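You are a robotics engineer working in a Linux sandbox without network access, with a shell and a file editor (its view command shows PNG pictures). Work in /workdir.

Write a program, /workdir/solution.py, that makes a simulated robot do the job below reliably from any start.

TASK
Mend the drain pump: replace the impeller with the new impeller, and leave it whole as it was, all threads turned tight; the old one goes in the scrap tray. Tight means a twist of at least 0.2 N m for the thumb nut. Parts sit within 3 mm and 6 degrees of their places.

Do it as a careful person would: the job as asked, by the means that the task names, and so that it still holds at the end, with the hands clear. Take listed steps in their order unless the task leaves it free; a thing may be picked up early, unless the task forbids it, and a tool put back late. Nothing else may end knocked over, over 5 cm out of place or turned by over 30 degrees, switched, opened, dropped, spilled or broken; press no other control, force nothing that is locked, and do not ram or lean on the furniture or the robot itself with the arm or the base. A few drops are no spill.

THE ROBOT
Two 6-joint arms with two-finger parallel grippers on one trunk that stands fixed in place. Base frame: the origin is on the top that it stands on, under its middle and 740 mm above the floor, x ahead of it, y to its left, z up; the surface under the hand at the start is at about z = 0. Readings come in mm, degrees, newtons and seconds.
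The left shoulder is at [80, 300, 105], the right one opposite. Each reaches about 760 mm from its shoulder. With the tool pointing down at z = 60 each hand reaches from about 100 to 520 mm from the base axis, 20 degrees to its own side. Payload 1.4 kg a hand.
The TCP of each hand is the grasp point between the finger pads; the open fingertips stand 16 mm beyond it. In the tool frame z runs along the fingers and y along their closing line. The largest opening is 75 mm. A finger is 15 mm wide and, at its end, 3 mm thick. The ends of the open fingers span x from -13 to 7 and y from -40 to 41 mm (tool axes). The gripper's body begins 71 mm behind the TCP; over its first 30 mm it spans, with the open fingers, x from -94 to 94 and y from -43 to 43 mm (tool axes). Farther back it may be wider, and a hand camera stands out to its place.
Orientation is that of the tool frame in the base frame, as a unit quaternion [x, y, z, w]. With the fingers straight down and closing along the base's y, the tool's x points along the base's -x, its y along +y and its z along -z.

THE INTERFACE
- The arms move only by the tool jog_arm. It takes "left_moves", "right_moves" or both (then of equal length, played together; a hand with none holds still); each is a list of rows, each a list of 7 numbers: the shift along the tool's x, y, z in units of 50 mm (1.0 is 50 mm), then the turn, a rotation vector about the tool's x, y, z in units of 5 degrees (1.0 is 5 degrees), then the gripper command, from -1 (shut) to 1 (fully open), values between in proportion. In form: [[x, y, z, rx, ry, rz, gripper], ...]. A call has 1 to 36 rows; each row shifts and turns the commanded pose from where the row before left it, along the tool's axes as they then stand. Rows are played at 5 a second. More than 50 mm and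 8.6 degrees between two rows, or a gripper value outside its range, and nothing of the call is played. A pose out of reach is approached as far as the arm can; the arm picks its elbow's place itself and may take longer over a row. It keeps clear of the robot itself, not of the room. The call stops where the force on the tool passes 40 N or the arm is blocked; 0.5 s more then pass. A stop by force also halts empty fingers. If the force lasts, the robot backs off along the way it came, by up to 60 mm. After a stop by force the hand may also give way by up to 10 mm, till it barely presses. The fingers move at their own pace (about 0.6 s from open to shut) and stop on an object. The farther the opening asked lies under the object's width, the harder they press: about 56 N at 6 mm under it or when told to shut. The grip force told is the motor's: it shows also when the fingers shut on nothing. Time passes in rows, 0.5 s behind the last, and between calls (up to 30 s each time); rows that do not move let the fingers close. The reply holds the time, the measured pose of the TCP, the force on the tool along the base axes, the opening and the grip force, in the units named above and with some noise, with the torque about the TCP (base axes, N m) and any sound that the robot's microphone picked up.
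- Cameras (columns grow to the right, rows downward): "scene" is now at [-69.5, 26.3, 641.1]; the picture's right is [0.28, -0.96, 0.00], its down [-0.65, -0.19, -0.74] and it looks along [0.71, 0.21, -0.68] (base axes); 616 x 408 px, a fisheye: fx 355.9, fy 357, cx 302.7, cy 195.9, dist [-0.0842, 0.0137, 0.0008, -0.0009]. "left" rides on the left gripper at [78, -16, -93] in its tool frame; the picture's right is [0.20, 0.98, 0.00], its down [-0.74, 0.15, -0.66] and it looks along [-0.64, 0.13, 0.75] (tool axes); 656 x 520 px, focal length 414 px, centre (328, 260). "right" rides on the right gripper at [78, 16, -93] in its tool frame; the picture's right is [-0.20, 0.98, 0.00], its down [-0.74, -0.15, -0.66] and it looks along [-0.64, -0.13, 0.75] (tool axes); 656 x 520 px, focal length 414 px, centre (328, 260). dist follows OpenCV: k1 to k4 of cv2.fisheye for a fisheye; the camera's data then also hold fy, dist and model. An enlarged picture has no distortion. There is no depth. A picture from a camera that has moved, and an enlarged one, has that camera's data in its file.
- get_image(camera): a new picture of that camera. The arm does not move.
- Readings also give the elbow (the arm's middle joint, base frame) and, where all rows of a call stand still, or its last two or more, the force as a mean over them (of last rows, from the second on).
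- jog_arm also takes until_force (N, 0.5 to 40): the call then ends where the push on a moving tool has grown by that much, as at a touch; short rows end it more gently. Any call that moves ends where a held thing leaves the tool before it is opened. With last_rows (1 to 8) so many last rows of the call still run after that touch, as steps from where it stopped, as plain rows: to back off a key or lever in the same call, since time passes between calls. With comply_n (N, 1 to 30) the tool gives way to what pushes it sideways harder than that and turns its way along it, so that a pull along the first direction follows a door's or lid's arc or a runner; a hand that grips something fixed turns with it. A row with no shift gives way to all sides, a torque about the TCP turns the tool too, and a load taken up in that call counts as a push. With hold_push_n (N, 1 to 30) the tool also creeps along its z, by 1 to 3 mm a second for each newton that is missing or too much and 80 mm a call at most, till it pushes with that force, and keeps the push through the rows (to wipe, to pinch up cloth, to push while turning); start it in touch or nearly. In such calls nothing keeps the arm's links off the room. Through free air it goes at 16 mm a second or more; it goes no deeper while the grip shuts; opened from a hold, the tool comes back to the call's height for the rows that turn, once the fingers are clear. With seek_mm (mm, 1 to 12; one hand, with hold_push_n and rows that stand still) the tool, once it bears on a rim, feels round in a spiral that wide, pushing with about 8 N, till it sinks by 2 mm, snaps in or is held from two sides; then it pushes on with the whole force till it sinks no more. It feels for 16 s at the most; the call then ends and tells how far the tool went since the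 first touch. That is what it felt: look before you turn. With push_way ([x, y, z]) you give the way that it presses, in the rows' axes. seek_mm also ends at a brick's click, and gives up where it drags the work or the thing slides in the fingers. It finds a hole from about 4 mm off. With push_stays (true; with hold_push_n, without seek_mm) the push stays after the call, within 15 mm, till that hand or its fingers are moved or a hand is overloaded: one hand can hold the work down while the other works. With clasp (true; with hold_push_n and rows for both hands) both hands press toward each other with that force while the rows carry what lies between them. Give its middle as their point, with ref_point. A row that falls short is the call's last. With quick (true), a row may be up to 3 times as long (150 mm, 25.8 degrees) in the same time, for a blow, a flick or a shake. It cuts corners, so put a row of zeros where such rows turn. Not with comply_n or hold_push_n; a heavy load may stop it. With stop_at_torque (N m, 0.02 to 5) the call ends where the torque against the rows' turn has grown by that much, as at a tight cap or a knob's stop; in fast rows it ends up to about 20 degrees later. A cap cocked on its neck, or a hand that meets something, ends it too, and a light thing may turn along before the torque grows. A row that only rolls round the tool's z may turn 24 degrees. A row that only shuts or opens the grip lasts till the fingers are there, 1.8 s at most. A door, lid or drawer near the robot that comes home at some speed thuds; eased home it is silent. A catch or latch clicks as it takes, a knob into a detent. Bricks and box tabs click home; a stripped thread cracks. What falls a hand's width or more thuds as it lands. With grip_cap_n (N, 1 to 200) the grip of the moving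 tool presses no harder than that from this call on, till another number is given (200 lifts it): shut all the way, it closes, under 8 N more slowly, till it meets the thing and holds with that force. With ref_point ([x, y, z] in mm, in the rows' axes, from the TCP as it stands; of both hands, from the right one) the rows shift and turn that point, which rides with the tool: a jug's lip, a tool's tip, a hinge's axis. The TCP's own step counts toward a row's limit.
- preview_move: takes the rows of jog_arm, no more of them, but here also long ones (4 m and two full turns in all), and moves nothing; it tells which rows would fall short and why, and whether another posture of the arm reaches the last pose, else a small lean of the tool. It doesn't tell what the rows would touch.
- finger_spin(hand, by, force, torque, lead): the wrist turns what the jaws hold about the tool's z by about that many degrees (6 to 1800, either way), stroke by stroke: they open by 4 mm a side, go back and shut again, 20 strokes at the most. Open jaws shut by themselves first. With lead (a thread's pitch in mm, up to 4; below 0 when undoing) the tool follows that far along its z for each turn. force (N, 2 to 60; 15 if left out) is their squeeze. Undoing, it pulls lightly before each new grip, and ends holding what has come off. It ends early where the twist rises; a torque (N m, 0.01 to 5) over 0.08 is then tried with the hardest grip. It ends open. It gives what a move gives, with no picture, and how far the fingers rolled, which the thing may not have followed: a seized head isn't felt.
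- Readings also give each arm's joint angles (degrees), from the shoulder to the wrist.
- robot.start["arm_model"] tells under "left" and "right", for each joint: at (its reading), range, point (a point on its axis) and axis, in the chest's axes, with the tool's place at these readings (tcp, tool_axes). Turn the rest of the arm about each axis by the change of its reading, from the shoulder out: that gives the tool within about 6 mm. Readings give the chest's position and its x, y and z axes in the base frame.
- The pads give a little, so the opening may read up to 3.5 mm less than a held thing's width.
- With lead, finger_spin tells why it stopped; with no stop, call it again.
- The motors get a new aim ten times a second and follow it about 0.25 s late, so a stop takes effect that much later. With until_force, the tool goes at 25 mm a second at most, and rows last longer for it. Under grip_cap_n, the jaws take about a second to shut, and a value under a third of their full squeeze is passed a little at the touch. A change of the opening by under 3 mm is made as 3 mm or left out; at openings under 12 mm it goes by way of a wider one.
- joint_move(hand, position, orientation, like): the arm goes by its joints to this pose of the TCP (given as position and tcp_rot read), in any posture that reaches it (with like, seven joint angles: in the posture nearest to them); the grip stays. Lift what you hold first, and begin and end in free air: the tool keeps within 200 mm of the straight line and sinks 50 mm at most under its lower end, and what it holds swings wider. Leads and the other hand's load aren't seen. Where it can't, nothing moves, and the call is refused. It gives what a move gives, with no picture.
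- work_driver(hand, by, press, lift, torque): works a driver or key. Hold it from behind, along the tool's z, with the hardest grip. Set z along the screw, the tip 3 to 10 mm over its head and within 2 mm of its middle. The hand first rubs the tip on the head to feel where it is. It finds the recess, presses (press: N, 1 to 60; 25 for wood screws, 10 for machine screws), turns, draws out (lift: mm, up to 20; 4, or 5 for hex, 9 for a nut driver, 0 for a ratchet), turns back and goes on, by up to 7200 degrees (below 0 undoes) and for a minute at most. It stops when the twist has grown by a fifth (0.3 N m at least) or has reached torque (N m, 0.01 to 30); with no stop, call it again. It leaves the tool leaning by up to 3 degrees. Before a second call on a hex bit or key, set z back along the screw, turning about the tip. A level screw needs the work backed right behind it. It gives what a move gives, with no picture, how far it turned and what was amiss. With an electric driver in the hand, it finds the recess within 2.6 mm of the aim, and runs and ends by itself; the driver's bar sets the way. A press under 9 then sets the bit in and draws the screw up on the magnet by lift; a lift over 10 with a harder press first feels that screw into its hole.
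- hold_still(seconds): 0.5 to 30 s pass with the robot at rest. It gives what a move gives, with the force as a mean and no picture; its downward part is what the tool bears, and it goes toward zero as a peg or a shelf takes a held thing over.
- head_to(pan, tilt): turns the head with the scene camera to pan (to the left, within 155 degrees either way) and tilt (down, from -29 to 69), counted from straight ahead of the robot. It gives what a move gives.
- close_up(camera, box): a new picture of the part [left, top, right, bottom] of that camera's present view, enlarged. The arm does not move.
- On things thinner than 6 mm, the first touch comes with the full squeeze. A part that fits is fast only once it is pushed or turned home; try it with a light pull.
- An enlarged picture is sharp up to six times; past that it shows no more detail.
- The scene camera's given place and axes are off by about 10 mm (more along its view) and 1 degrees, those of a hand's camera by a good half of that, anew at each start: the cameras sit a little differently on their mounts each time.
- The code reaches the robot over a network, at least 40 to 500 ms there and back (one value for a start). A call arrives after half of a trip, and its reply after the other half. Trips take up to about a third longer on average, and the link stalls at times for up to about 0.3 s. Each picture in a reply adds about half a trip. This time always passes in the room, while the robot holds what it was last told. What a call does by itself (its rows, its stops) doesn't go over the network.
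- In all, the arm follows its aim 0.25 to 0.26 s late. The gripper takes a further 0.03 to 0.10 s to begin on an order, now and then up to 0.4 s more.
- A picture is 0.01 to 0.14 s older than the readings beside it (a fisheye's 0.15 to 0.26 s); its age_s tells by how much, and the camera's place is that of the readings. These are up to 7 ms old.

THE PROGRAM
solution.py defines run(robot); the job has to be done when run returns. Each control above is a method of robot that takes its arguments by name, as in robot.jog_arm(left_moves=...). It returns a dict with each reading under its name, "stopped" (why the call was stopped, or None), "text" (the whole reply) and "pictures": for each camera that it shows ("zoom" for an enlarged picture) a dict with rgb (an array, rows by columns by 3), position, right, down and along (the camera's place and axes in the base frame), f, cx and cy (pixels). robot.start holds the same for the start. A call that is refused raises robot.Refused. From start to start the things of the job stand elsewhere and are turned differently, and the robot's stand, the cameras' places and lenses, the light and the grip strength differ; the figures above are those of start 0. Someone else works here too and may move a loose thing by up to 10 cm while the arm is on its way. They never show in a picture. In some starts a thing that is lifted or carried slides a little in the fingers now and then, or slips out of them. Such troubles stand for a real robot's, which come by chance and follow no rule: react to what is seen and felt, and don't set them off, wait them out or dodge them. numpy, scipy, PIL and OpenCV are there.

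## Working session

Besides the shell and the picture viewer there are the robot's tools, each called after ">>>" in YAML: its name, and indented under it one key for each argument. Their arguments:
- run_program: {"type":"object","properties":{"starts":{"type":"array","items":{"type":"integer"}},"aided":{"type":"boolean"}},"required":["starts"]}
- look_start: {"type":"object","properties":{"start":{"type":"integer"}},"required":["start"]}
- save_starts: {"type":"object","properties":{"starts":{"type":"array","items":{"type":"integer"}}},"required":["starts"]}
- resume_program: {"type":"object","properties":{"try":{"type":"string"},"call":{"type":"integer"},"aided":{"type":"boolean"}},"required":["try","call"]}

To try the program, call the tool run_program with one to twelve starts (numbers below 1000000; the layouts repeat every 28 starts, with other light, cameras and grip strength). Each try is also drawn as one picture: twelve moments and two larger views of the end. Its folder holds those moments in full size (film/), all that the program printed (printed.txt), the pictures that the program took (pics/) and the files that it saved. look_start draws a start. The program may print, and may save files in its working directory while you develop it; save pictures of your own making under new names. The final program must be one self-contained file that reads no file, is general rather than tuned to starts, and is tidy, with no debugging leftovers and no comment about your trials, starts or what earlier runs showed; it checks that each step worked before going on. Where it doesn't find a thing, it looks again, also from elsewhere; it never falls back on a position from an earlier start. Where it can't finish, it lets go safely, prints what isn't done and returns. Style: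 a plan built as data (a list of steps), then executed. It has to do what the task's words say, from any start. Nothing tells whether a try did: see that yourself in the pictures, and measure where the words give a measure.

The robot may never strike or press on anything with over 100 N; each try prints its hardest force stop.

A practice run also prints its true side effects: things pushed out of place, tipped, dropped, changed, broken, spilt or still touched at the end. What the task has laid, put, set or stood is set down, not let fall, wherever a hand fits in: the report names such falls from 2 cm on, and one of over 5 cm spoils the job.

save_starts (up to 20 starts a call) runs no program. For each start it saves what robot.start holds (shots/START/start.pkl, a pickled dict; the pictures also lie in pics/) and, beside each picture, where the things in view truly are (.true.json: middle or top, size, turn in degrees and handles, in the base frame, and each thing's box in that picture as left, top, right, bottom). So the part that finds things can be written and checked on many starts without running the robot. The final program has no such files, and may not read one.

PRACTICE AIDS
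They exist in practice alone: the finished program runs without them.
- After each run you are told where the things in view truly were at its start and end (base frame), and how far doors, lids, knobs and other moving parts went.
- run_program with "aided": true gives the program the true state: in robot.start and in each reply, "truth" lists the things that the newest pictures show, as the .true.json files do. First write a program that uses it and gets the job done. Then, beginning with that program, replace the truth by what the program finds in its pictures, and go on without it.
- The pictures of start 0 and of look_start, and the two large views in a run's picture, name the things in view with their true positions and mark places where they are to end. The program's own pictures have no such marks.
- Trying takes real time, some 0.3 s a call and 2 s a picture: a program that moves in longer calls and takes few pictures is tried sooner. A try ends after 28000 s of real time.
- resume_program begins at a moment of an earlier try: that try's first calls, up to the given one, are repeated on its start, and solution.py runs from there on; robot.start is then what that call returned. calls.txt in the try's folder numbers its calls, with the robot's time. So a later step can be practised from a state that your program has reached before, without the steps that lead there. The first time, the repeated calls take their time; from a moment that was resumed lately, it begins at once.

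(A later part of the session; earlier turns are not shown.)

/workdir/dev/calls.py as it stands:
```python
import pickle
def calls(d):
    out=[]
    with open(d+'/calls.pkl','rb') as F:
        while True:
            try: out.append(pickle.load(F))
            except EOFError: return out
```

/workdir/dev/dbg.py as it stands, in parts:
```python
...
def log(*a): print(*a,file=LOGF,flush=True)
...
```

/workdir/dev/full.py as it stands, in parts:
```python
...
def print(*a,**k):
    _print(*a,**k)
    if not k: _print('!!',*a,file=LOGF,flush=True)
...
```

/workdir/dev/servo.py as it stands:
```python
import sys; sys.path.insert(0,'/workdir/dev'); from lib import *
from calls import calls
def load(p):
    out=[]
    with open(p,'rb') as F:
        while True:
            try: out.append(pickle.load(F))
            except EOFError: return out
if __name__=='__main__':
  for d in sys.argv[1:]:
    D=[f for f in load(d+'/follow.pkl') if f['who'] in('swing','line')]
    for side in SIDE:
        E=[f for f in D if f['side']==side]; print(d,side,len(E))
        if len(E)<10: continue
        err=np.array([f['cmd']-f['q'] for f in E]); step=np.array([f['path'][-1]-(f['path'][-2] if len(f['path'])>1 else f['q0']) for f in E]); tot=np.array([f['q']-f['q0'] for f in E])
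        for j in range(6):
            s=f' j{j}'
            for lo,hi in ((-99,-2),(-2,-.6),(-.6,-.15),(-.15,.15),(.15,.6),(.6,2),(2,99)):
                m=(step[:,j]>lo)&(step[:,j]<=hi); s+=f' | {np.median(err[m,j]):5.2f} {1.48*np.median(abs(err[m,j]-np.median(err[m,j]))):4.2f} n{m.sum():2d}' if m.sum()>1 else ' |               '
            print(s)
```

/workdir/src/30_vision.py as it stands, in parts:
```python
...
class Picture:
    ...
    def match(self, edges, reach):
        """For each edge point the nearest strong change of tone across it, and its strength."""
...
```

```bash
cd /workdir && cat src/75_skills.py; cat dev/dbg.py dev/full.py
```

```text
# ------------------------------------------------------------------ the work

TIGHT = .38  # N m; the task's measure, with a margin for what the motors can feel


class Strokes:
    """An arm's turns round a nut, between a first and a last heading; toward the last one undoes it."""

    def __init__(self, nut, arm, tilt, first, last):
        self.nut, self.arm, self.tilt, self.first, self.last = nut, arm, tilt, first, last
        self.most = int(10 * 360 / (last - first))

    def turn(self, to, rise=0, **options):
        """Turn the tool to a heading. Returns False if a torque stopped it."""
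        arm, nut, middle = self.arm, self.nut, (self.first + self.last) / 2
        now = middle + wrap(heading(inv(nut.pose) @ arm.pose) - 180 - middle)
        yaws = np.linspace(now, to, int(abs(to - now) / 22) + 2)[1:]
        path = [arm.joints(shift(z=rise) @ nut.pose @ nut.tool(yaw, self.tilt)) for yaw in yaws]
        return arm.follow(path, quick=True, **options)

    def twists(self, start, end):
        """Tighten from one heading to another in small steps, and read the twist after each."""
        for yaw in np.arange(start - 7.5, end, -7.5):
            self.turn(yaw)
            yield self.arm.moment[2]


class Mechanic(Scout):
    """The steps of the job. Each goes on from whatever state it finds, and raises Trouble if it didn't work."""

    def look_round(self, *things):
        self.search(things, self.head_views())
        if self.pump.at is None:
            for arm in self.arms:
                self.rest(arm)
            raise Trouble('the pump is nowhere to be seen')

    def get_bearings(self):
        """Measure each hand's camera and, by the pump, the errors of each arm and of the head."""
        for arm in self.arms:
            arm.resume_command()
            self.rest(arm)
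        arms = sorted(self.arms, key=lambda arm: norm(arm_root(arm.side) - self.pump.at[:3, 3]))
        for arm in arms:
            if arm.eye is arm.mount:
                arm.find_eye()
            lookout, before = self.choose_lookout(arm, self.pump.at[:3, 3]), self.pump.at
            if lookout is not None:
                self.rest(self.other(arm))
                self.swing(arm, lookout)
                if arm.eye is arm.mount and not arm.find_eye():
                    raise Trouble(f'the {arm.side} camera does not show its fingers well')
                if not self.see(arm, arm.look(), self.pump, 110, 25 if arm is arms[0] else 5):
                    raise Trouble('the pump is not where it seemed to be')
            error = self.pump.at @ inv(before)
            self.head_error = error @ self.head_error
            for thing in self.carried(None):
                if thing.at is not None and thing is not self.pump:
                    thing.put(error @ thing.at)

    def come_down(self, arm, thing, tool):
        """Bring open fingers round a thing, sighting it on the way."""
        def at(height):
            return shift(z=height) @ thing.pose @ tool

        self.hover(arm, thing, tool)
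        self.sight_again(arm, thing, 60, 12)
        if self.room_at(arm, thing, thing.pose)(tool) < 0:
            raise Trouble(f'the {thing.name} has to be taken another way')
        above, top = thing.box[2, 1] - thing.grasp.tips + 6, self.lift(thing.pose)
        if top > above + 12 or arm.miss(at(top))[1] > 3:
            arm.line(at(min(above, top)))
            self.sight_again(arm, thing, slack=1)
        arm.line(at(0), 8)
        self.sight_again(arm, thing, slack=1)
        if arm.pose[2, 3] > at(7)[2, 3]:
            raise Trouble(f'the fingers do not get round the {thing.name}')
        arm.nudge(at(0), 1.2)

    def take(self, thing, goal=None, spins=()):
        """Get hold of a thing, if possible so that it can be brought to a goal."""
        self.stand_up(thing)
        if thing.on not in self.arms:
            self.pick_up(thing, *self.choose_grasp(thing, thing.pose if goal is None else goal, spins))

    def stand_up(self, thing):
        """Find a thing and, if it has fallen over, turn it back as far at a time as the table lets a hand tilt."""
        for _ in range(5):
            self.find(thing)
            if not thing.tipped:
                return
            if not thing.on:
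                arm, tool, skew, turn = self.choose_righting(thing)
                self.pick_up(thing, arm, tool)
                if turn:
                    thing.at = thing.at @ frame(rz(skew))
                    thing.tip(thing.tipped - turn)
            self.park(thing, thing.pose)
        raise Trouble(f'the {thing.name} does not stay upright')

    def pick_up(self, thing, arm, tool):
        self.come_down(arm, thing, tool)
        arm.grip(thing)
        tool = arm.pose
        if not arm.pull(thing.grasp.pull):
            raise Trouble(f'the {thing.name} does not come off')
        self.lift_off(arm, thing, tool)

    def lift_off(self, arm, thing, tool):
        """Lift a thing that was gripped with the tool at this pose, and has come free."""
        place = thing.pose
        thing.put(inv(tool) @ place, arm)
        arm.line(shift(z=self.lift(place)) @ tool, 8)
        self.check_grip(thing, arm.look())

    def carry(self, thing, place):
        """Bring a held thing over a place."""
        self.travel(thing.on, lambda: shift(z=self.lift(place)) @ place @ inv(thing.at))

    def let_go(self, thing, place, on=None):
        arm = thing.on
        arm.relax()
        arm.fingers(thing.grasp.opening)
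        thing.put(inv(on.pose) @ place if on else place, on)
        arm.line(shift(z=self.lift(place)) @ arm.pose, 12)

    def set_down(self, thing, place):
        """Stand a held thing on a place under it."""
        arm = thing.on
        self.measure_grip(thing, arm.look())
        if not arm.holds(thing) or abs(arm.lower(place @ inv(thing.at))) > 12:
            raise Trouble(f'the {thing.name} does not come down as it should')
        self.let_go(thing, standing(thing.pose[:2, 3], heading(thing.pose), place[2, 3]))
        if thing.tipped:
            thing.lose()
        else:
            self.sight_again(arm, thing, slack=3)

    def park(self, thing, near, for_both=False):
        place = self.choose_spot(thing, near[:3, 3], self.arms if for_both else [thing.on])
        self.carry(thing, place)
        self.set_down(thing, place)

    def fetch(self, thing, goal, spins):
        """Bring a thing over a goal, by way of the table if no one grasp will do. Returns the goal as it is turned."""
        for again in range(3):
            self.take(thing, goal, spins)
            room, place = self.choose_spin(thing, goal, spins)
            if room > TOO_NEAR:
                self.carry(thing, place)
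                return place
            self.park(thing, goal, for_both=again > 0)
        raise Trouble(f'no hand can bring the {thing.name} to its place')

    def set_aside(self, part):
        self.find(part)
        if part.on:
            self.take(part)
            self.park(part, self.pump.at)

    def scrap(self, part, tray):
        self.find(tray)
        self.find(part)
        if part.on or (abs(act(inv(tray.at), part.at[:3, 3])[:2]) > tray.box[:2, 1]).any():
            self.fetch(part, tray.at @ shift(z=TRAY_FLOOR), ALL_ROUND)
            self.sight_again(part.on, tray, 120, 15)
            self.set_down(part, standing(tray.at[:2, 3], heading(part.pose), TRAY_FLOOR))

    def line_up(self, part, place):
        """Bring a held part to a place on the pump, the last bit straight down."""
        arm = part.on
        for height in 14, 5:
            if height == 5 or part.pose[2, 3] > place[2, 3] + height + 4:
                arm.line(shift(z=height) @ place @ inv(part.at), 8)
                self.gauge(arm)
        for _ in range(4):
            over = arm.raised(place @ inv(part.at), 5)
            if lean(part.pose) > 2.5:
                arm.line(over)
            elif arm.miss(over)[1] < .7:
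                break
            arm.nudge(over, .45)
            self.gauge(arm)
        arm.line(arm.raised(arm.pose, place[2, 3] - part.pose[2, 3] - 3))

    def slip_on(self, part, seat):
        """Lower a held part over the studs or the shaft."""
        arm, meets, stays = part.on, part.seat.meets, part.seat.stays
        if not self.gauge(arm, 40):
            raise Trouble('the pump is not seen')
        error = np.zeros(3)
        for aside in (0, 0), (0, 0), (0, 0), (1.3, 0), (-1.3, 0), (0, 1.3), (0, -1.3):
            place = shift(*error) @ seat @ shift(*aside)
            if part.pose[2, 3] > seat[2, 3] + meets - 10:
                self.line_up(part, place @ shift(z=meets))
            arm.lower(place @ shift(z=stays) @ inv(part.at), beyond=8)
            self.gauge(arm)
            rise = part.pose[2, 3] - seat[2, 3]
            if rise - error[2] < stays + NEARLY_HOME:
                return
            if abs(rise - meets) < 5:
                # It stands on the rim, whose height is known: so far is the camera's distance off.
                ray = (part.pose - arm.pose @ arm.eye)[:3, 3]
                error = ray * (rise - meets) / ray[2] * [.7, .7, 1]
        raise Trouble(f'the {part.name} does not go on')

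    def press_home(self, part):
        arm, tool = part.on, part.on.pose
        with suppress(Trouble):
            for force in range(10, 53, 6):
                if 'snap' not in arm.heard:
                    arm.press(tool, force)
        if 'snap' not in arm.heard:
            raise Trouble(f'the {part.name} does not snap home')

    def fit(self, part):
        """Put a part on the pump; a nut is left loose on its stud."""
        self.find(part)
        if not part.in_place:
            seat = self.fetch(part, self.pump.at @ part.seat.pose, range(0, 360, part.period))
            arm, arm.heard = part.on, ''
            self.slip_on(part, seat)
            if part.seat.pressed:
                self.press_home(part)
            self.let_go(part, seat @ shift(z=0 if part.seat.pressed else part.seat.stays), self.pump)
            self.sight_again(arm, part)
            if not part.in_place:
                raise Trouble(f'the {part.name} sits too high')

    def reach_nut(self, nut):
        """Bring open fingers round a nut on its stud."""
        arm, tilt, first, last, entry = self.choose_strokes(nut)
        self.come_down(arm, nut, nut.tool(entry, tilt))
        return Strokes(nut, arm, tilt, first, last)

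    def regrip(self, strokes, yaw):
        """Open, turn back to a heading and measure the nut."""
        strokes.arm.opening = strokes.nut.grasp.opening
        strokes.turn(yaw, wait=3)
        self.sight_again(strokes.arm, strokes.nut)
        strokes.arm.nudge(strokes.nut.pose @ strokes.nut.tool(yaw, strokes.tilt), 2)
        strokes.arm.grip(strokes.nut)

    def leave_nut(self, strokes):
        strokes.nut.put(strokes.nut.seat.pose, self.pump)
        self.withdraw(strokes.arm)

    def unscrew(self, nut):
        self.find(nut)
        if nut.on is self.pump:
            strokes = self.reach_nut(nut)
            arm = strokes.arm
            for _ in range(strokes.most):
                self.regrip(strokes, strokes.first)
                strokes.turn(strokes.last, 1)
                tool = arm.pose
                if nut.rise > nut.seat.stays - 2.2 and arm.holds(nut) and arm.pull(9):
                    return self.lift_off(arm, nut, tool)
            raise Trouble(f'the {nut.name} does not come off')

    def run_down(self, nut):
        self.fit(nut)
        strokes = self.reach_nut(nut)
        for _ in range(strokes.most):
            self.regrip(strokes, strokes.last)
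            if not strokes.turn(strokes.first, -2, stop_at_torque=.35) and nut.rise < HOME:
                return self.leave_nut(strokes)
        raise Trouble(f'the {nut.name} does not run down its stud')

    def tighten(self, nut):
        strokes = self.reach_nut(nut)
        strokes.turn(strokes.last)
        idle = np.median(list(strokes.twists(strokes.last, strokes.last - 40)))
        for _ in range(4):
            self.regrip(strokes, strokes.last)
            felt = []
            for twist_felt in strokes.twists(strokes.last, strokes.first):
                felt.append(twist_felt - idle)
                if len(felt) > 2 and np.mean(felt[-3:]) > TIGHT and nut.rise < HOME:
                    return self.leave_nut(strokes)
        raise Trouble(f'the {nut.name} does not get tight')

    def withdraw(self, arm):
        """Let go of anything that isn't carried, and rise clear of the work."""
        def rise():
            return self.lift(load[0].pose if load else arm.pose @ shift(z=22)) if self.pump.at is not None else 0

        load = self.carried(arm)
        if not load and arm.opening < arm.width - 2:
            arm.relax()
            arm.fingers(min(arm.width + 17, OPEN))
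        if rise() > 3:
            arm.line(shift(z=rise()) @ arm.pose, 10)
            if rise() > 10:
                raise Trouble(f'the {arm.side} hand is caught')

    def recover(self):
        """After trouble: give up what was dropped or is stuck, get the hands clear, set down what sits badly."""
        for arm in self.arms:
            for thing in self.carried(arm):
                if not arm.holds(thing) or self.lift(thing.pose) > 8 and not arm.pull(40):
                    thing.lose()
            self.withdraw(arm)
            for thing in self.carried(arm):
                if not self.measure_grip(thing, arm.look()):
                    self.park(thing, thing.pose)

    def clear_hands(self):
        for arm in self.arms:
            for thing in self.carried(arm):
                self.park(thing, thing.pose)
        for arm in self.arms:
            self.rest(arm)


# development only: logging, overlays
import pickle, sys, time, os
np.set_printoptions(precision=2,suppress=True,linewidth=200)
LOGF=open('log.txt','a') if os.path.basename(os.getcwd()).count('_start') else sys.stdout
def log(*a): print(*a,file=LOGF,flush=True)
def overlay(pic,edges_at,fit,scale=1):
    im=cv2.resize((255*(pic.rgb/255.)**.8).astype('uint8'),None,fx=scale,fy=scale,interpolation=cv2.INTER_CUBIC)
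    e=edges_at(fit.pose)
    if len(e.points):
        g,w=pic.match(e,2); ok=(norm(g-e.pixels,1)<1)&(w>0)
        for p,o in zip(e.pixels,ok): cv2.circle(im,tuple(int(x) for x in ((p+.5)*scale-.5)*16),12,(0,255,0) if o else (255,0,255),-1,cv2.LINE_AA,4)
    return im
class Rec:
    n=0; truth=None
    def __init__(s,robot):
        s.r=robot; s.start=robot.start; s.Refused=robot.Refused; s.calls=[]; s.last=robot.start; s.truth=robot.start.get('truth')
    def __getattr__(s,name):
        def f(**k):
            try: r=getattr(s.r,name)(**k)
            except s.Refused as e:
                log('REFUSED',name,e); raise
            Rec.n+=1
            e={a:b for a,b in r.items() if a!='pictures'}
            if r.get('truth'): s.truth=r['truth']
            with open('calls.pkl','ab') as F: pickle.dump((Rec.n,name,k,e),F)
            h=k.get('hand') or ('left' if 'left_moves' in k else 'right' if 'right_moves' in k else None)
            opts={a:b for a,b in k.items() if not a.endswith('moves') and a not in('hand','position','orientation')}
            if h and h+'_position' in r:
                extra=[l for l in r['text'].split('\n') if not l.startswith(('t:','left_','right_','chest','head pan')) and 'joints allow' not in l]
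                log(f"#{Rec.n} t{r['t']} {name[:6]} {h[0]} n{len(k.get(h+'_moves',[]))}",r[h+'_position'],'F',r[h+'_force'],r[h+'_moment'],'w',r[h+'_width'],r[h+'_grip_force'],opts or '',*extra)
                s.last=r
            else: log(f'#{Rec.n}',name,opts)
            for p in r.get('pictures',{}).values(): p['n']=Rec.n
            return r
        return f
_init=Picture.__init__
def _i(s,d,*a): _init(s,d,*a); s.n=d.get('n',0); s.k=0; s.data=d
Picture.__init__=_i
_fit=Picture.fit
def _f(s,edges_at,expected,cov,*a,**k):
    t=time.time(); f=_fit(s,edges_at,expected,cov,*a,**k); s.k+=1
    log(f'   fit {s.n}.{s.k} {sys._getframe(1).f_code.co_name} score {f.score:.2f} n {f.count} moved',untwist(inv(expected)@f.pose),'sd',np.sqrt(np.diag(f.cov)),f'{time.time()-t:.1f}s')
    if LOGF is not sys.stdout: cv2.imwrite(f'fit{s.n:04d}_{s.k}.jpg',overlay(s,edges_at,f)[...,::-1],[1,92])
    return f
Picture.fit=_f
def true(robot,name): return [t for t in robot.truth if t['name']==name]
def tell(robot,*names):
    log('   TRUTH',[(t['name'],t['centre'],t['yaw'],t['tilt']) for t in robot.truth if 'centre' in t and any(n in t['name'] for n in names)])
def keep(name,**k): pickle.dump(k,open(name+'.pkl','wb'))
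def keep_view(name,arm,pic,**k): keep(name,data=pic.data,camera=pic.camera,hidden=pic.hidden,eye=arm.eye,pose=arm.pose,width=arm.width,**k)
def save_arm(name,*arms,**k): keep(name,arms=[{a:b for a,b in x.__dict__.items() if a!='robot'} for x in arms],n=Rec.n,**k); log('SAVED',name,'at call',Rec.n)
def load_arm(path,robot):
    d=pickle.load(open(path,'rb')); out=[]
    for a in d['arms']: x=Arm.__new__(Arm); x.__dict__.update(a); x.robot=robot; out.append(x)
    Rec.n=d['n']; return out,d
def pumpshape(n):
    parts=[BASE,moved(VOLUTE,shift(z=65)),moved(CHAMBER,shift(z=95)),moved(NUT,shift(STUD,0,125)),moved(NUT,shift(-STUD,0,125))]
    return sum(parts[:n],[])

# development harness
_attempt,_run=attempt,run
def state(m): return dict(arms=[{a:b for a,b in x.__dict__.items() if a!='robot'} for x in m.arms],things={n:dict(at=t.at,on=None if t.on is None else getattr(t.on,'side',None) or t.on.name,last_seen=t.last_seen,not_at=t.not_at,tipped=t.tipped) for n,t in m.things.items()},head_error=m.head_error,table_end=m.table_end,n=Rec.n)
def restore(robot,path):
    d=pickle.load(open(path,'rb')); m=Mechanic.__new__(Mechanic); m.robot=robot; m.things=the_things(); m.pump=m.things['pump']; m.head_error=d['head_error']; m.table_end=d['table_end']; m.arms=[]; m.setbacks=0; m.chance=np.random.default_rng(0); m.head_error=m.head_error if m.head_error.ndim==2 else shift(*m.head_error)
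    for a in d['arms']: x=Arm.__new__(Arm); x.play=np.zeros(6); x.dead_ends=[]; x.__dict__.update(a); x.robot=robot; m.arms.append(x)
    for n,t in d['things'].items():
        m.things[n].tip(t.get('tipped',0)); m.things[n].__dict__.update(t); m.things[n].on={None:None,'left':m.arms[0],'right':m.arms[1],**m.things}[t['on']]
    Rec.n=d['n']; return m
_print=print
def print(*a,**k):
    _print(*a,**k)
    if not k: _print('!!',*a,file=LOGF,flush=True)
def attempt(m,step):
    i=PLAN.index(step) if step in PLAN else 99; keep(f'step{i}',**state(m)); log(f'==== STEP {i} {in_words(step)} at call {Rec.n} t{m.robot.last["t"]} wall {time.time()-T0:.0f}')
    ok=_attempt(m,step)
    log('   BELIEF',[(n[:9],t.pose[:3,3].round(1).tolist(),round(heading(t.pose))) for n,t in m.things.items() if t.at is not None]); log('   offsets',[a.offsets for a in m.arms])
    if m.robot.truth: tell(m.robot,'')
    return ok
def traced(cls,*names):
    for name in names:
        def wrapit(f,name):
            def g(s,*a,**k):
                log('  >',name,*[getattr(x,'name',None) or getattr(x,'side','') for x in a]); r=f(s,*a,**k)
                if name in('gauge','check_grip') :
                    for t in s.things.values():
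                        if t.on in s.arms and t.seat is not None and name=='gauge': log('    miss',untwist(inv(s.pump.at@t.seat.pose)@t.pose))
                elif name=='check_seat': log('  < seat',r,round(a[2].rise,2),[(t['centre'],t['yaw']) for t in s.robot.truth or [] if t['name'][-3:]==a[2].name[-3:] and t['centre'][2]>50])
                elif isinstance(r,(float,bool,tuple)): log('  <',name,[getattr(x,'side',x) if not isinstance(x,np.ndarray) else (x[:3,3].round(0),round(heading(x))) for x in r] if isinstance(r,tuple) else r)
                return r
            g.__name__=name; return g
        setattr(cls,name,wrapit(getattr(cls,name),name))
traced(Mechanic,'come_down','lift_off','carry','let_go','set_down','line_up','slip_on','press_home','withdraw','recover','gauge','check_seat','choose_grasp','choose_spin','choose_strokes','search_view','choose_righting','stand_up')
_follow=Arm.follow
def _fo(s,path,*a,**k):
    q0=s.q.copy(); r=_follow(s,path,*a,**k)
    with open('follow.pkl','ab') as F: pickle.dump(dict(n=Rec.n,side=s.side,q0=q0,path=path,q=s.q,cmd=inverse(s.side,s.command),opening=s.opening,width=s.width,opts=k,who=sys._getframe(1).f_code.co_name),F)
    return r
Arm.follow=_fo
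_sight=Arm.sight
def _si(s,picture,shape,place,*a,**k):
    o=s.offsets.copy(); fit,p=_sight(s,picture,shape,place,*a,**k)
    with open('sight.pkl','ab') as F: pickle.dump(dict(n=Rec.n,side=s.side,q=s.q,before=o,offsets=s.offsets,fit=tuple(fit),place=p,eye=s.eye,solids=len(shape),width=s.width,opening=s.opening),F)
    return fit,p
Arm.sight=_si
T0=time.time()
RESUME=None; UNTIL=99
def run(robot):
    r=Rec(robot)
    if RESUME is None and UNTIL==99: return _run(r)
    m=restore(r,RESUME) if RESUME else Mechanic(r); k=int(RESUME.split('step')[-1][:-4]) if RESUME else 0
    for step in PLAN[k:UNTIL]:
        if not attempt(m,step): print('GAVE UP'); return
    keep(f'step{UNTIL}',**state(m)); log('END at call',Rec.n)
```

```bash
cd /workdir && ls runs | tail -30 && ls runs/038_start116 | head -20 && ls runs/038_start116/pics | head && grep -nE "^====|^!!|stopped|heard|REFUSED" runs/038_start116/log.txt | cut -c1-200 && cat dev/offline.py
```

```text
035_start12
035_start16
035_start17
035_start4
035_start8
036_start9
037_start39
037_start40
037_start41
037_start43
037_start65
037_start72
037_start73
037_start86
037_start88
037_start91
037_start94
037_start98
038_start100
038_start101
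038_start116
038_start56
038_start57
038_start59
038_start61
038_start62
038_start64
038_start67
038_start69
038_start93
calls.pkl
calls.txt
film
film.png
fit0003_1.jpg
fit0004_1.jpg
fit0005_1.jpg
fit0006_1.jpg
fit0011_1.jpg
fit0013_1.jpg
fit0013_2.jpg
fit0014_1.jpg
fit0017_1.jpg
fit0017_2.jpg
fit0019_1.jpg
fit0022_1.jpg
fit0022_2.jpg
fit0024_1.jpg
fit0024_2.jpg
fit0026_1.jpg
000_left.json
000_left.png
000_right.json
000_right.png
000_scene.json
000_scene.png
002_scene.json
002_scene.png
003_zoom.json
003_zoom.png
1:==== STEP 0 look round pump, scrap tray, leaflet, new impeller at call 0 t0.0 wall 1
27:==== STEP 1 get bearings at call 6 t0.0 wall 131
48:==== STEP 2 find scrap tray at call 17 t53.6 wall 194
52:==== STEP 3 find new impeller at call 17 t53.6 wall 194
56:==== STEP 4 unscrew first thumb nut at call 17 t53.6 wall 194
211:==== STEP 5 set aside first thumb nut at call 90 t225.8 wall 548
241:==== STEP 6 unscrew second thumb nut at call 108 t247.6 wall 584
391:==== STEP 7 set aside second thumb nut at call 181 t386.9 wall 819
422:==== STEP 8 set aside lint chamber at call 199 t408.2 wall 849
487:==== STEP 9 set aside volute at call 230 t469.7 wall 975
554:==== STEP 10 scrap old impeller, scrap tray at call 262 t525.3 wall 1092
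586:!! scrap old impeller, scrap tray: the old impeller is not where it was
639:#291 t581.9 jog_ar r n1 [251.3, -4.2, 110.8] F [3.4, 3.0, -0.7] [0.08, -0.01, 0.05] w 14.0 48.5  heard: pop
677:==== STEP 11 fit new impeller at call 311 t612.7 wall 1254
696:!! fit new impeller: the left arm cannot go on this way
842:#389 t761.7 jog_ar r n3 [251.6, -8.4, 94.9] F [-1.0, -0.9, 18.4] [0.03, -0.03, 0.1] w 13.8 53.1  heard: snap
854:!! fit new impeller: the new impeller is not where it was
900:#410 t789.7 jog_ar r n1 [251.9, -4.4, 124.5] F [-2.2, -2.0, -2.8] [0.1, -0.12, 0.04] w 14.0 55.2  heard: pop
1035:#473 t869.3 jog_ar r n4 [248.5, -8.8, 88.1] F [0.7, 0.5, 23.6] [0.2, 0.11, 0.03] w 14.0 55.3  heard: snap
1049:==== STEP 12 fit volute at call 477 t873.6 wall 1872
1141:==== STEP 13 fit lint chamber at call 522 t939.0 wall 2040
1248:==== STEP 14 run down first thumb nut at call 571 t1042.6 wall 2308
1447:#669 t1190.0 jog_ar l n10 [253.5, 46.0, 146.8] F [-0.1, 1.2, 0.7] [-0.13, 0.27, -0.13] w 24.3 49.5 {'quick': True, 'stop_at_torque': 0.35} stopped in row 8 (left hand): the torque grew by the amo
1456:==== STEP 15 run down second thumb nut at call 673 t1193.7 wall 2543
1660:#758 t1392.8 jog_ar r n9 [249.9, -44.0, 143.6] F [-2.8, -1.6, 0.5] [-0.14, -0.07, -0.12] w 24.3 49.2 {'quick': True, 'stop_at_torque': 0.35} stopped in row 9 (right hand): the torque grew by the 
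1669:==== STEP 16 tighten second thumb nut at call 762 t1396.6 wall 2875
1731:==== STEP 17 tighten first thumb nut at call 792 t1440.6 wall 2941
1779:==== STEP 18 clear hands at call 818 t1475.6 wall 2982
1784:!! The pump has its new impeller and is closed tight; the old one is in the scrap tray.
import sys; sys.path.insert(0,'/workdir/dev'); from lib import *
def restore(path):
    d=pickle.load(open(path,'rb')); m=Mechanic.__new__(Mechanic); m.robot=None; m.things=the_things(); m.pump=m.things['pump']; m.head_error=d['head_error']; m.table_end=d['table_end']; m.arms=[]; m.setbacks=0; m.chance=np.random.default_rng(0); m.head_error=m.head_error if m.head_error.ndim==2 else shift(*m.head_error)
    for a in d['arms']: x=Arm.__new__(Arm); x.play=np.zeros(6); x.dead_ends=[]; x.__dict__.update(a); x.robot=None; m.arms.append(x)
    for n,t in d['things'].items():
        m.things[n].tip(t.get('tipped',0)); m.things[n].__dict__.update(t); m.things[n].on={None:None,'left':m.arms[0],'right':m.arms[1],**m.things}[t['on']]
    return m
```

```bash
cd /workdir && sed -n 554,612p runs/038_start116/log.txt | cut -c1-190; echo ......; sed -n 842,905p runs/038_start116/log.txt | cut -c1-190; sed -n 1035,1048p runs/038_start116/log.txt | cut -c1-190
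```

```text
==== STEP 10 scrap old impeller, scrap tray at call 262 t525.3 wall 1092
  > stand_up old impeller
  > choose_grasp old impeller  
  < choose_grasp ['right', (array([ 7., -0., 32.]), 0)]
  > come_down right old impeller 
#263 t531.7 jog_ar r n19 [283.0, -53.7, 175.2] F [-3.9, -4.8, -3.6] [0.04, -0.04, -0.01] w 31.6 0.1 
  > gauge right 
#264 get_image {'camera': 'right'}
   fit 264.1 sight score 0.78 n 616 moved [-0.69 -2.36  3.51 -0.22  0.5  -0.25] sd [0.32 0.11 0.39 0.09 0.13 0.1 ] 1.0s
#265 t533.8 jog_ar r n4 [248.5, -6.8, 178.2] F [-3.8, -7.1, -6.0] [0.02, -0.03, 0.01] w 31.6 0.1 
#266 t534.6 joint_ r n0 [248.9, -7.2, 178.4] F [0.4, 0.6, 0.2] [0.0, 0.01, -0.02] w 31.6 0.0 {'like': [57.6, 15.7, 0.0, 73.5, 78.8, 83.1, -30.5]}
#267 get_image {'camera': 'right'}
  > check_seat right  old impeller 
   fit 267.1 sight score 0.88 n 414 moved [-1.37  0.76  1.18  0.1   0.23 -0.11] sd [0.3  0.13 0.42 0.09 0.12 0.12] 0.4s
   fit 267.2 measure score 0.32 n 131 moved [-0.17  0.37  1.31 -0.   -0.01 -0.35] sd [0.61 0.23 1.09 0.29 0.3  1.45] 0.1s
   fit 267.3 measure score 0.73 n 125 moved [  0.28   0.02   0.04  -0.06  -0.01 -30.33] sd [0.74 0.35 1.32 0.73 0.8  0.73] 1.0s
  < seat True 0.0 [([250.0, 0.0, 76.0], -90.0)]
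#268 t538.1 jog_ar r n6 [250.4, -1.9, 111.7] F [3.2, 3.5, 2.7] [-0.04, 0.06, 0.07] w 31.6 0.0 
#269 get_image {'camera': 'right'}
  > check_seat right  old impeller 
   fit 269.1 sight score 0.82 n 493 moved [-0.07  0.21  0.19 -0.34  0.04  0.05] sd [0.21 0.16 0.23 0.11 0.1  0.14] 0.4s
   fit 269.2 measure score 0.56 n 207 moved [ 0.14  0.07 -0.23  0.01 -0.01 -0.47] sd [0.55 0.14 0.57 0.28 0.29 0.55] 0.2s
   fit 269.3 measure score 0.57 n 211 moved [ 0.2   0.09 -0.22  0.07 -0.19 -0.54] sd [0.57 0.18 0.62 0.63 0.83 0.56] 1.1s
  < seat True 0.0 [([250.0, 0.0, 76.0], -90.0)]
#270 t541.0 jog_ar r n2 [249.4, -2.1, 97.3] F [0.9, 1.9, 1.0] [-0.03, 0.02, 0.02] w 31.6 0.1 
#271 get_image {'camera': 'right'}
  > check_seat right  old impeller 
   fit 271.1 sight score 0.77 n 505 moved [-0.4  -0.03 -0.31 -0.1   0.01  0.04] sd [0.15 0.14 0.18 0.09 0.08 0.11] 0.5s
   fit 271.2 measure score 0.49 n 187 moved [ 0.07 -0.02 -0.3   0.02 -0.    0.05] sd [0.6  0.17 0.52 0.28 0.29 0.59] 0.2s
   fit 271.3 measure score 0.52 n 187 moved [ 0.02  0.05 -0.34  0.21 -0.01 -0.1 ] sd [0.71 0.22 0.61 0.68 0.84 0.6 ] 1.2s
   fit 271.4 measure score 0.52 n 187 moved [ 0.02  0.05 -0.34  0.21 -0.01 -0.1 ] sd [0.71 0.22 0.61 0.68 0.84 0.6 ] 0.9s
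  < seat False 0.0 [([250.0, 0.0, 76.0], -90.0)]
!! scrap old impeller, scrap tray: the old impeller is not where it was
  > recover
  > withdraw left
  > withdraw right
#272 t546.4 jog_ar r n8 [249.7, -4.5, 169.9] F [-4.4, -7.1, -6.0] [0.08, -0.1, -0.06] w 31.6 0.1 
  > choose_grasp old impeller  
  < choose_grasp ['left', (array([-7.,  0., 32.]), 180)]
#273 t551.2 jog_ar r n18 [224.5, -397.0, 150.5] F [2.6, -0.5, 1.9] [-0.01, 0.02, -0.08] w 31.6 0.1 
#274 t555.0 jog_ar l n16 [286.9, 56.4, 181.1] F [-6.7, 5.9, -5.9] [-0.04, -0.07, 0.07] w 32.1 0.1 
  > gauge left 
#275 get_image {'camera': 'left'}
   fit 275.1 sight score 0.77 n 614 moved [-1.07  1.56 -0.12  0.35  0.05  0.41] sd [0.33 0.1  0.39 0.09 0.15 0.11] 1.0s
#276 t556.7 jog_ar l n2 [251.7, 2.2, 181.9] F [-4.8, 7.3, -5.8] [-0.04, -0.08, 0.01] w 32.1 0.1 
#277 t557.5 joint_ l n0 [252.3, 2.6, 181.9] F [-0.4, -0.5, 1.3] [0.03, 0.0, -0.02] w 32.1 0.1 {'like': [57.3, 15.4, 0.0, 73.1, 78.4, 81.2, -36.6]}
#278 get_image {'camera': 'left'}
  > check_seat left  old impeller 
   fit 278.1 sight score 0.86 n 401 moved [ 1.76 -0.24  1.43  0.04 -0.25 -0.08] sd [0.29 0.13 0.37 0.09 0.1  0.13] 0.3s
   fit 278.2 measure score 0.46 n 135 moved [-0.42 -0.05 -0.96  0.01 -0.01  0.51] sd [0.61 0.21 0.99 0.29 0.29 1.1 ] 0.1s
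   fit 278.3 measure score 0.91 n 127 moved [ -0.53  -0.05  -1.08   0.05  -0.3  -29.91] sd [0.57 0.45 1.15 0.68 0.68 0.56] 1.1s
  < seat True 1.75 [([250.0, 0.0, 76.0], -90.0)]
  > stand_up old impeller
  > choose_grasp old impeller  
  < choose_grasp ['right', (array([ 7.,  4., 32.]), 30)]
  > come_down right old impeller 
#279 t564.6 jog_ar l n18 [224.4, 393.1, 151.1] F [3.9, 0.6, 2.9] [-0.04, 0.05, -0.03] w 32.1 0.1 
#280 t568.4 jog_ar r n16 [283.3, -55.3, 179.0] F [-3.6, -4.1, -4.1] [0.07, 0.01, -0.07] w 31.6 0.1 
  > gauge right 
......
#389 t761.7 jog_ar r n3 [251.6, -8.4, 94.9] F [-1.0, -0.9, 18.4] [0.03, -0.03, 0.1] w 13.8 53.1  heard: snap
  > let_go new impeller  pump
#390 t762.7 jog_ar r n2 [253.3, -6.5, 97.0] F [0.2, 1.8, -1.2] [-0.12, -0.15, 0.01] w 13.8 53.4 
#391 t763.7 jog_ar r n1 [253.3, -6.9, 97.2] F [1.3, 0.7, 1.3] [0.06, 0.01, -0.01] w 31.9 0.1 
#392 t765.9 jog_ar r n8 [253.4, -7.6, 181.4] F [-3.3, -4.7, -3.8] [0.08, -0.03, 0.03] w 31.9 0.0 
#393 get_image {'camera': 'right'}
  > check_seat right  new impeller 
   fit 393.1 sight score 0.87 n 319 moved [ 1.28 -0.33  0.72  0.06 -0.12  0.12] sd [0.44 0.16 0.53 0.11 0.14 0.14] 0.9s
   fit 393.2 measure score 0.47 n 123 moved [ 0.07  0.09  0.43  0.01 -0.01  0.09] sd [0.35 0.62 0.94 0.29 0.29 1.03] 0.5s
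   fit 393.3 measure score 0.49 n 125 moved [ 0.17  0.3   0.75  0.05 -0.13  0.16] sd [0.43 0.81 1.23 0.82 0.77 1.02] 2.9s
   fit 393.4 measure score 0.49 n 125 moved [ 0.17  0.3   0.75  0.05 -0.13  0.16] sd [0.43 0.81 1.23 0.82 0.77 1.02] 2.1s
  < seat False -0.0 [([250.0, 0.0, 76.0], -180.0)]
!! fit new impeller: the new impeller is not where it was
  > recover
  > withdraw left
  > withdraw right
  > choose_grasp new impeller  
  < choose_grasp ['right', (array([ 8., -0., 32.]), 0)]
#394 t769.8 jog_ar r n3 [251.6, -3.1, 181.2] F [-1.4, -2.0, -0.9] [0.06, -0.02, 0.05] w 31.9 0.1 
#395 t770.6 joint_ r n0 [251.5, -3.1, 181.2] F [-0.2, -0.2, -0.6] [0.0, 0.0, 0.0] w 31.9 0.0 {'like': [56.1, 11.9, 0.0, 78.1, 73.2, 80.0, -31.0]}
#396 get_image {'camera': 'right'}
  > check_seat right  new impeller 
   fit 396.1 sight score 0.91 n 300 moved [ 1.01  1.24 -0.04 -0.07 -0.02 -0.14] sd [0.47 0.17 0.57 0.1  0.14 0.14] 1.1s
   fit 396.2 measure score 0.56 n 112 moved [ 0.46  0.1  -0.86  0.   -0.01  0.29] sd [0.65 0.22 0.96 0.29 0.29 0.91] 0.6s
   fit 396.3 measure score 0.58 n 112 moved [ 0.45  0.11 -0.91 -0.01 -0.04  0.32] sd [0.85 0.24 1.26 0.77 0.76 0.97] 3.1s
  < seat True 1.75 [([250.0, 0.0, 76.0], -180.0)]
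  > stand_up new impeller
  > choose_grasp new impeller  
  < choose_grasp ['right', (array([ 9., -0., 32.]), 0)]
  > come_down right new impeller 
#397 t774.3 jog_ar r n2 [251.9, -5.2, 181.0] F [5.1, 5.9, 5.1] [-0.1, -0.01, -0.04] w 31.9 0.1 
#398 t775.1 joint_ r n0 [251.8, -5.1, 180.6] F [-0.4, -1.1, -1.4] [0.03, -0.01, -0.01] w 31.9 0.2 {'like': [54.5, 7.6, 0.0, 84.0, 67.8, 76.9, -32.0]}
#399 get_image {'camera': 'right'}
  > check_seat right  new impeller 
   fit 399.1 sight score 0.87 n 261 moved [-0.11  0.48  0.29  0.02 -0.01 -0.07] sd [0.57 0.2  0.65 0.11 0.13 0.15] 0.7s
   fit 399.2 measure score 0.64 n 86 moved [ 0.35 -0.   -0.93  0.    0.   -0.05] sd [0.68 0.26 0.9  0.29 0.29 1.05] 0.4s
   fit 399.3 measure score 0.65 n 85 moved [ 0.28 -0.01 -1.06  0.05 -0.04 -0.09] sd [0.9  0.27 1.19 0.77 0.77 1.14] 2.1s
  < seat True 1.75 [([250.0, 0.0, 76.0], -180.0)]
#400 t778.1 jog_ar r n5 [254.2, -4.7, 111.3] F [0.3, 3.3, 2.9] [-0.1, 0.01, -0.08] w 31.9 0.1 
#401 get_image {'camera': 'right'}
  > check_seat right  new impeller 
   fit 401.1 sight score 0.86 n 548 moved [-1.1  -1.38 -0.41 -0.05 -0.08  0.16] sd [0.21 0.08 0.16 0.06 0.13 0.08] 1.4s
   fit 401.2 measure score 0.64 n 171 moved [ 1.2  -0.2  -0.9   0.02  0.07  0.17] sd [0.56 0.14 0.53 0.29 0.29 0.7 ] 0.7s
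   fit 401.3 measure score 0.68 n 175 moved [ 1.68 -0.14 -0.4   0.17  0.44  0.14] sd [0.54 0.15 0.49 0.65 0.76 0.63] 3.4s
  < seat True 1.75 [([250.0, 0.0, 76.0], -180.0)]
#402 t781.4 jog_ar r n2 [253.7, -3.9, 97.5] F [1.4, 2.0, 2.8] [-0.1, 0.03, -0.07] w 31.9 0.0 
#403 get_image {'camera': 'right'}
  > check_seat right  new impeller 
   fit 403.1 sight score 0.79 n 605 moved [-0.67  0.17  0.23  0.02  0.09 -0.1 ] sd [0.2  0.07 0.14 0.05 0.13 0.07] 2.3s
   fit 403.2 measure score 0.59 n 166 moved [ 1.21 -0.01 -1.25  0.03  0.05 -0.01] sd [0.53 0.14 0.48 0.29 0.29 0.55] 0.7s
   fit 403.3 measure score 0.65 n 169 moved [ 1.56 -0.01 -0.85  0.22  0.37 -0.04] sd [0.53 0.16 0.44 0.68 0.77 0.52] 5.4s
  < seat True 1.75 [([250.0, 0.0, 76.0], -180.0)]
#404 t784.7 jog_ar r n1 [251.7, -4.2, 96.4] F [4.8, 3.0, 1.8] [-0.03, 0.07, 0.1] w 31.9 0.0 
#405 t785.7 jog_ar r n1 [251.4, -4.1, 96.4] F [1.2, -0.3, 0.4] [0.05, 0.01, 0.05] w 14.0 54.7 
#406 t786.5 jog_ar r n1 [251.7, -4.2, 96.9] F [1.4, 2.2, -4.8] [0.33, -0.24, 0.0] w 14.0 55.2 
#407 t787.3 jog_ar r n1 [251.6, -4.5, 97.1] F [-1.7, -2.1, -15.5] [0.32, -0.17, -0.04] w 14.0 54.8 
#408 t788.1 jog_ar r n1 [252.1, -4.7, 97.6] F [-4.7, -5.8, -19.0] [0.35, -0.39, -0.06] w 14.0 55.2 
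#409 t788.9 jog_ar r n1 [252.0, -4.7, 97.8] F [-1.9, -2.5, -17.6] [0.34, -0.37, 0.0] w 14.0 54.7 
#410 t789.7 jog_ar r n1 [251.9, -4.4, 124.5] F [-2.2, -2.0, -2.8] [0.1, -0.12, 0.04] w 14.0 55.2  heard: pop
  > lift_off right new impeller 
#411 t791.9 jog_ar r n8 [250.7, -6.0, 179.3] F [-3.4, -4.9, -5.4] [0.1, -0.09, 0.0] w 14.0 55.2 
#412 get_image {'camera': 'right'}
   fit 412.1 measure score 0.64 n 184 moved [ 0.81 -0.1  -0.84  0.07  0.13 -0.3 ] sd [0.52 0.17 0.4  0.68 0.83 0.65] 0.3s
   fit 412.2 measure score 0.63 n 179 moved [ 0.34 -0.01 -0.86  0.45  1.63 -0.75] sd [0.61 0.21 0.46 0.95 1.42 0.83] 8.4s
#473 t869.3 jog_ar r n4 [248.5, -8.8, 88.1] F [0.7, 0.5, 23.6] [0.2, 0.11, 0.03] w 14.0 55.3  heard: snap
  > let_go new impeller  pump
#474 t870.5 jog_ar r n3 [251.7, -4.9, 96.0] F [-0.4, -0.9, 0.9] [-0.14, 0.23, -0.05] w 14.0 55.1 
#475 t871.5 jog_ar r n1 [250.1, -6.8, 93.6] F [-0.1, -1.2, 1.2] [0.01, 0.01, -0.01] w 32.1 0.1 
#476 t873.6 jog_ar r n8 [250.4, -7.6, 180.5] F [-2.9, -5.8, -4.6] [0.09, -0.06, -0.01] w 32.1 0.1 
#477 get_image {'camera': 'right'}
  > check_seat right  new impeller 
   fit 477.1 sight score 0.89 n 289 moved [ 0.98 -0.67  0.56  0.02 -0.08  0.12] sd [0.54 0.2  0.62 0.11 0.14 0.14] 1.1s
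   fit 477.2 measure score 0.63 n 94 moved [ 0.16  0.21  0.44  0.    0.01 -0.49] sd [0.67 0.23 0.88 0.29 0.29 1.07] 0.4s
   fit 477.3 measure score 0.65 n 95 moved [ 0.38  0.2   0.71  0.04  0.07 -0.8 ] sd [0.85 0.24 1.12 0.76 0.78 1.06] 3.7s
  < seat True -0.0 [([250.0, 0.0, 76.0], 179.0)]
   BELIEF [('pump', [253.8, -0.0, 0.0], -90), ('scrap tra', [279.5, -217.9, 0.0], -65), ('leaflet', [460.6, -131.2, 0.0], -84), ('new impel', [253.8, -0.0, 64.0], -90), ('old impel', [278.0,
   offsets [array([-0.62,  0.  ,  0.5 ,  1.05,  0.61,  4.24]), array([-1.05, -0.58,  0.81, -0.12, -1.46, -2.36])]
   TRUTH [('seal ring', [250.0, 0.0, 63.0], -90.0, 0), ('pump volute', [327.0, -384.0, 15.0], 150.0, 0), ('lint chamber', [241.0, 205.0, 17.0], 29.0, 0), ('new impeller', [250.0, 0.0, 76.0],
```

```bash
cd /workdir && cat > /tmp/imp_scores.py <<'EOF'
import re,glob,sys
for d in sorted(glob.glob('runs/03[78]_start*')):
    L=open(d+'/log.txt').read().split('\n')
    out={'old':[],'new':[]}; cur=None; best=0
    for l in L:
        if l.startswith('  > check_seat'):
            cur='old' if 'old imp' in l else 'new' if 'new imp' in l else None; best=0
        m=re.match(r'\s+fit \S+ measure score (\S+)',l)
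        if m and cur: best=max(best,float(m.group(1)))
        if l.startswith('  < seat') and cur: out[cur].append(best); cur=None
    print(d[5:],out)
EOF
python /tmp/imp_scores.py
```

```text
037_start39 {'old': [0.82, 0.75, 0.75], 'new': [0.72]}
037_start40 {'old': [0.8, 0.78, 0.76], 'new': [0.72]}
037_start41 {'old': [0.74, 0.67, 0.68], 'new': [0.54]}
037_start43 {'old': [0.66, 0.74, 0.67], 'new': [0.94]}
037_start65 {'old': [0.78, 0.76, 0.76], 'new': [0.68]}
037_start72 {'old': [0.83, 0.76, 0.67], 'new': [0.69]}
037_start73 {'old': [0.89, 0.82, 0.75], 'new': [0.86]}
037_start86 {'old': [0.89, 0.77, 0.68], 'new': [0.88]}
037_start88 {'old': [0.85, 0.83, 0.77], 'new': [0.85]}
037_start91 {'old': [0.91, 0.7, 0.67], 'new': [0.94]}
037_start94 {'old': [0.9, 0.85, 0.78, 0.74], 'new': [0.71]}
037_start98 {'old': [0.86, 0.75, 0.71], 'new': [0.75]}
038_start100 {'old': [0.87, 0.77, 0.76], 'new': [0.85]}
038_start101 {'old': [0.7, 0.64, 0.55], 'new': [0.59]}
038_start116 {'old': [0.73, 0.57, 0.52, 0.91, 0.74, 0.64, 0.64], 'new': [0.49, 0.58, 0.65, 0.68, 0.65, 0.65]}
038_start56 {'old': [0.74, 0.72, 0.72], 'new': [0.55]}
038_start57 {'old': [0.85, 0.77, 0.73], 'new': [0.9]}
038_start59 {'old': [0.9, 0.81, 0.78], 'new': [0.82]}
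038_start61 {'old': [0.9, 0.82, 0.69, 0.67], 'new': [0.79]}
038_start62 {'old': [0.77, 0.81, 0.68, 0.73], 'new': [0.81]}
038_start64 {'old': [0.89, 0.72, 0.69], 'new': [0.85]}
038_start67 {'old': [], 'new': []}
038_start69 {'old': [0.92, 0.81, 0.76], 'new': [0.86]}
038_start93 {'old': [0.83, 0.69, 0.72], 'new': [0.66]}
```

```bash
cd /workdir && cat dev/lib.py dev/replay.py | head -80; cat dev/ed.py
```

```text
import glob,sys
_src=''.join(open(f).read() for f in sorted(glob.glob('/workdir/src/*.py')))
exec(compile(_src,'src','exec'))
import pickle,time,os,json
from PIL import Image
np.set_printoptions(precision=2,suppress=True,linewidth=200)
def overlay(pic,edges_at,T,scale=1):
    im=cv2.resize((255*(pic.rgb/255.)**.8).astype('uint8'),None,fx=scale,fy=scale,interpolation=cv2.INTER_CUBIC)
    e=edges_at(T)
    if len(e.points):
        g,w=pic.match(e,2); ok=(norm(g-e.pixels,1)<1)&(w>0)
        for p,o in zip(e.pixels,ok): cv2.circle(im,tuple(int(x) for x in ((p+.5)*scale-.5)*16),12,(0,255,0) if o else (255,0,255),-1,cv2.LINE_AA,4)
    return im
def view(path):
    d=pickle.load(open(path,'rb')); p=Picture(d['data']); p.camera=d['camera']; p.hidden=d['hidden']; p.d=d; return p
def loadpic(png):
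    d=json.load(open(png[:-4]+'.json')); d['rgb']=np.array(Image.open(png).convert('RGB')); return d
def sheet(ims,out,cols=3):
    h=max(i.shape[0] for i in ims); w=max(i.shape[1] for i in ims); M=np.zeros((h*((len(ims)+cols-1)//cols),w*cols,3),'uint8')
    for k,i in enumerate(ims): M[k//cols*h:k//cols*h+i.shape[0],k%cols*w:k%cols*w+i.shape[1]]=i
    Image.fromarray(M).save(out)
import sys; sys.path.insert(0,'/workdir/dev'); from lib import *
from servo import load
from calls import calls
import glob
def pics(d):
    """call number -> picture file"""
    files=sorted(glob.glob(d+'/pics/*.png'),key=lambda f:int(os.path.basename(f).split('_')[0])); files=[f for f in files if not os.path.basename(f).startswith('000_')]
    ns=[n for n,name,k,e in calls(d) if name in('get_image','close_up')]
    assert len(ns)==len(files),(len(ns),len(files)); return dict(zip(ns,files))
def picture(f,s):
    p=Picture(loadpic(f)); p.camera=forward(s['side'],s['q']+s['offsets'])@s['eye']; hide_gripper(p,inv(s['eye']),s['width']); return p
def sub(p,a,b):
    p='/workdir/src/'+p if '/' not in p else p
    s=open(p).read(); assert s.count(a)==1,(p,a,s.count(a)); open(p,'w').write(s.replace(a,b))
def cut(p,a,b,new):
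    p='/workdir/src/'+p if '/' not in p else p
    s=open(p).read(); assert s.count(a)==1,(p,a,s.count(a)); i=s.index(a); j=s.index(b,i+1); open(p,'w').write(s[:i]+new+s[j:])
```

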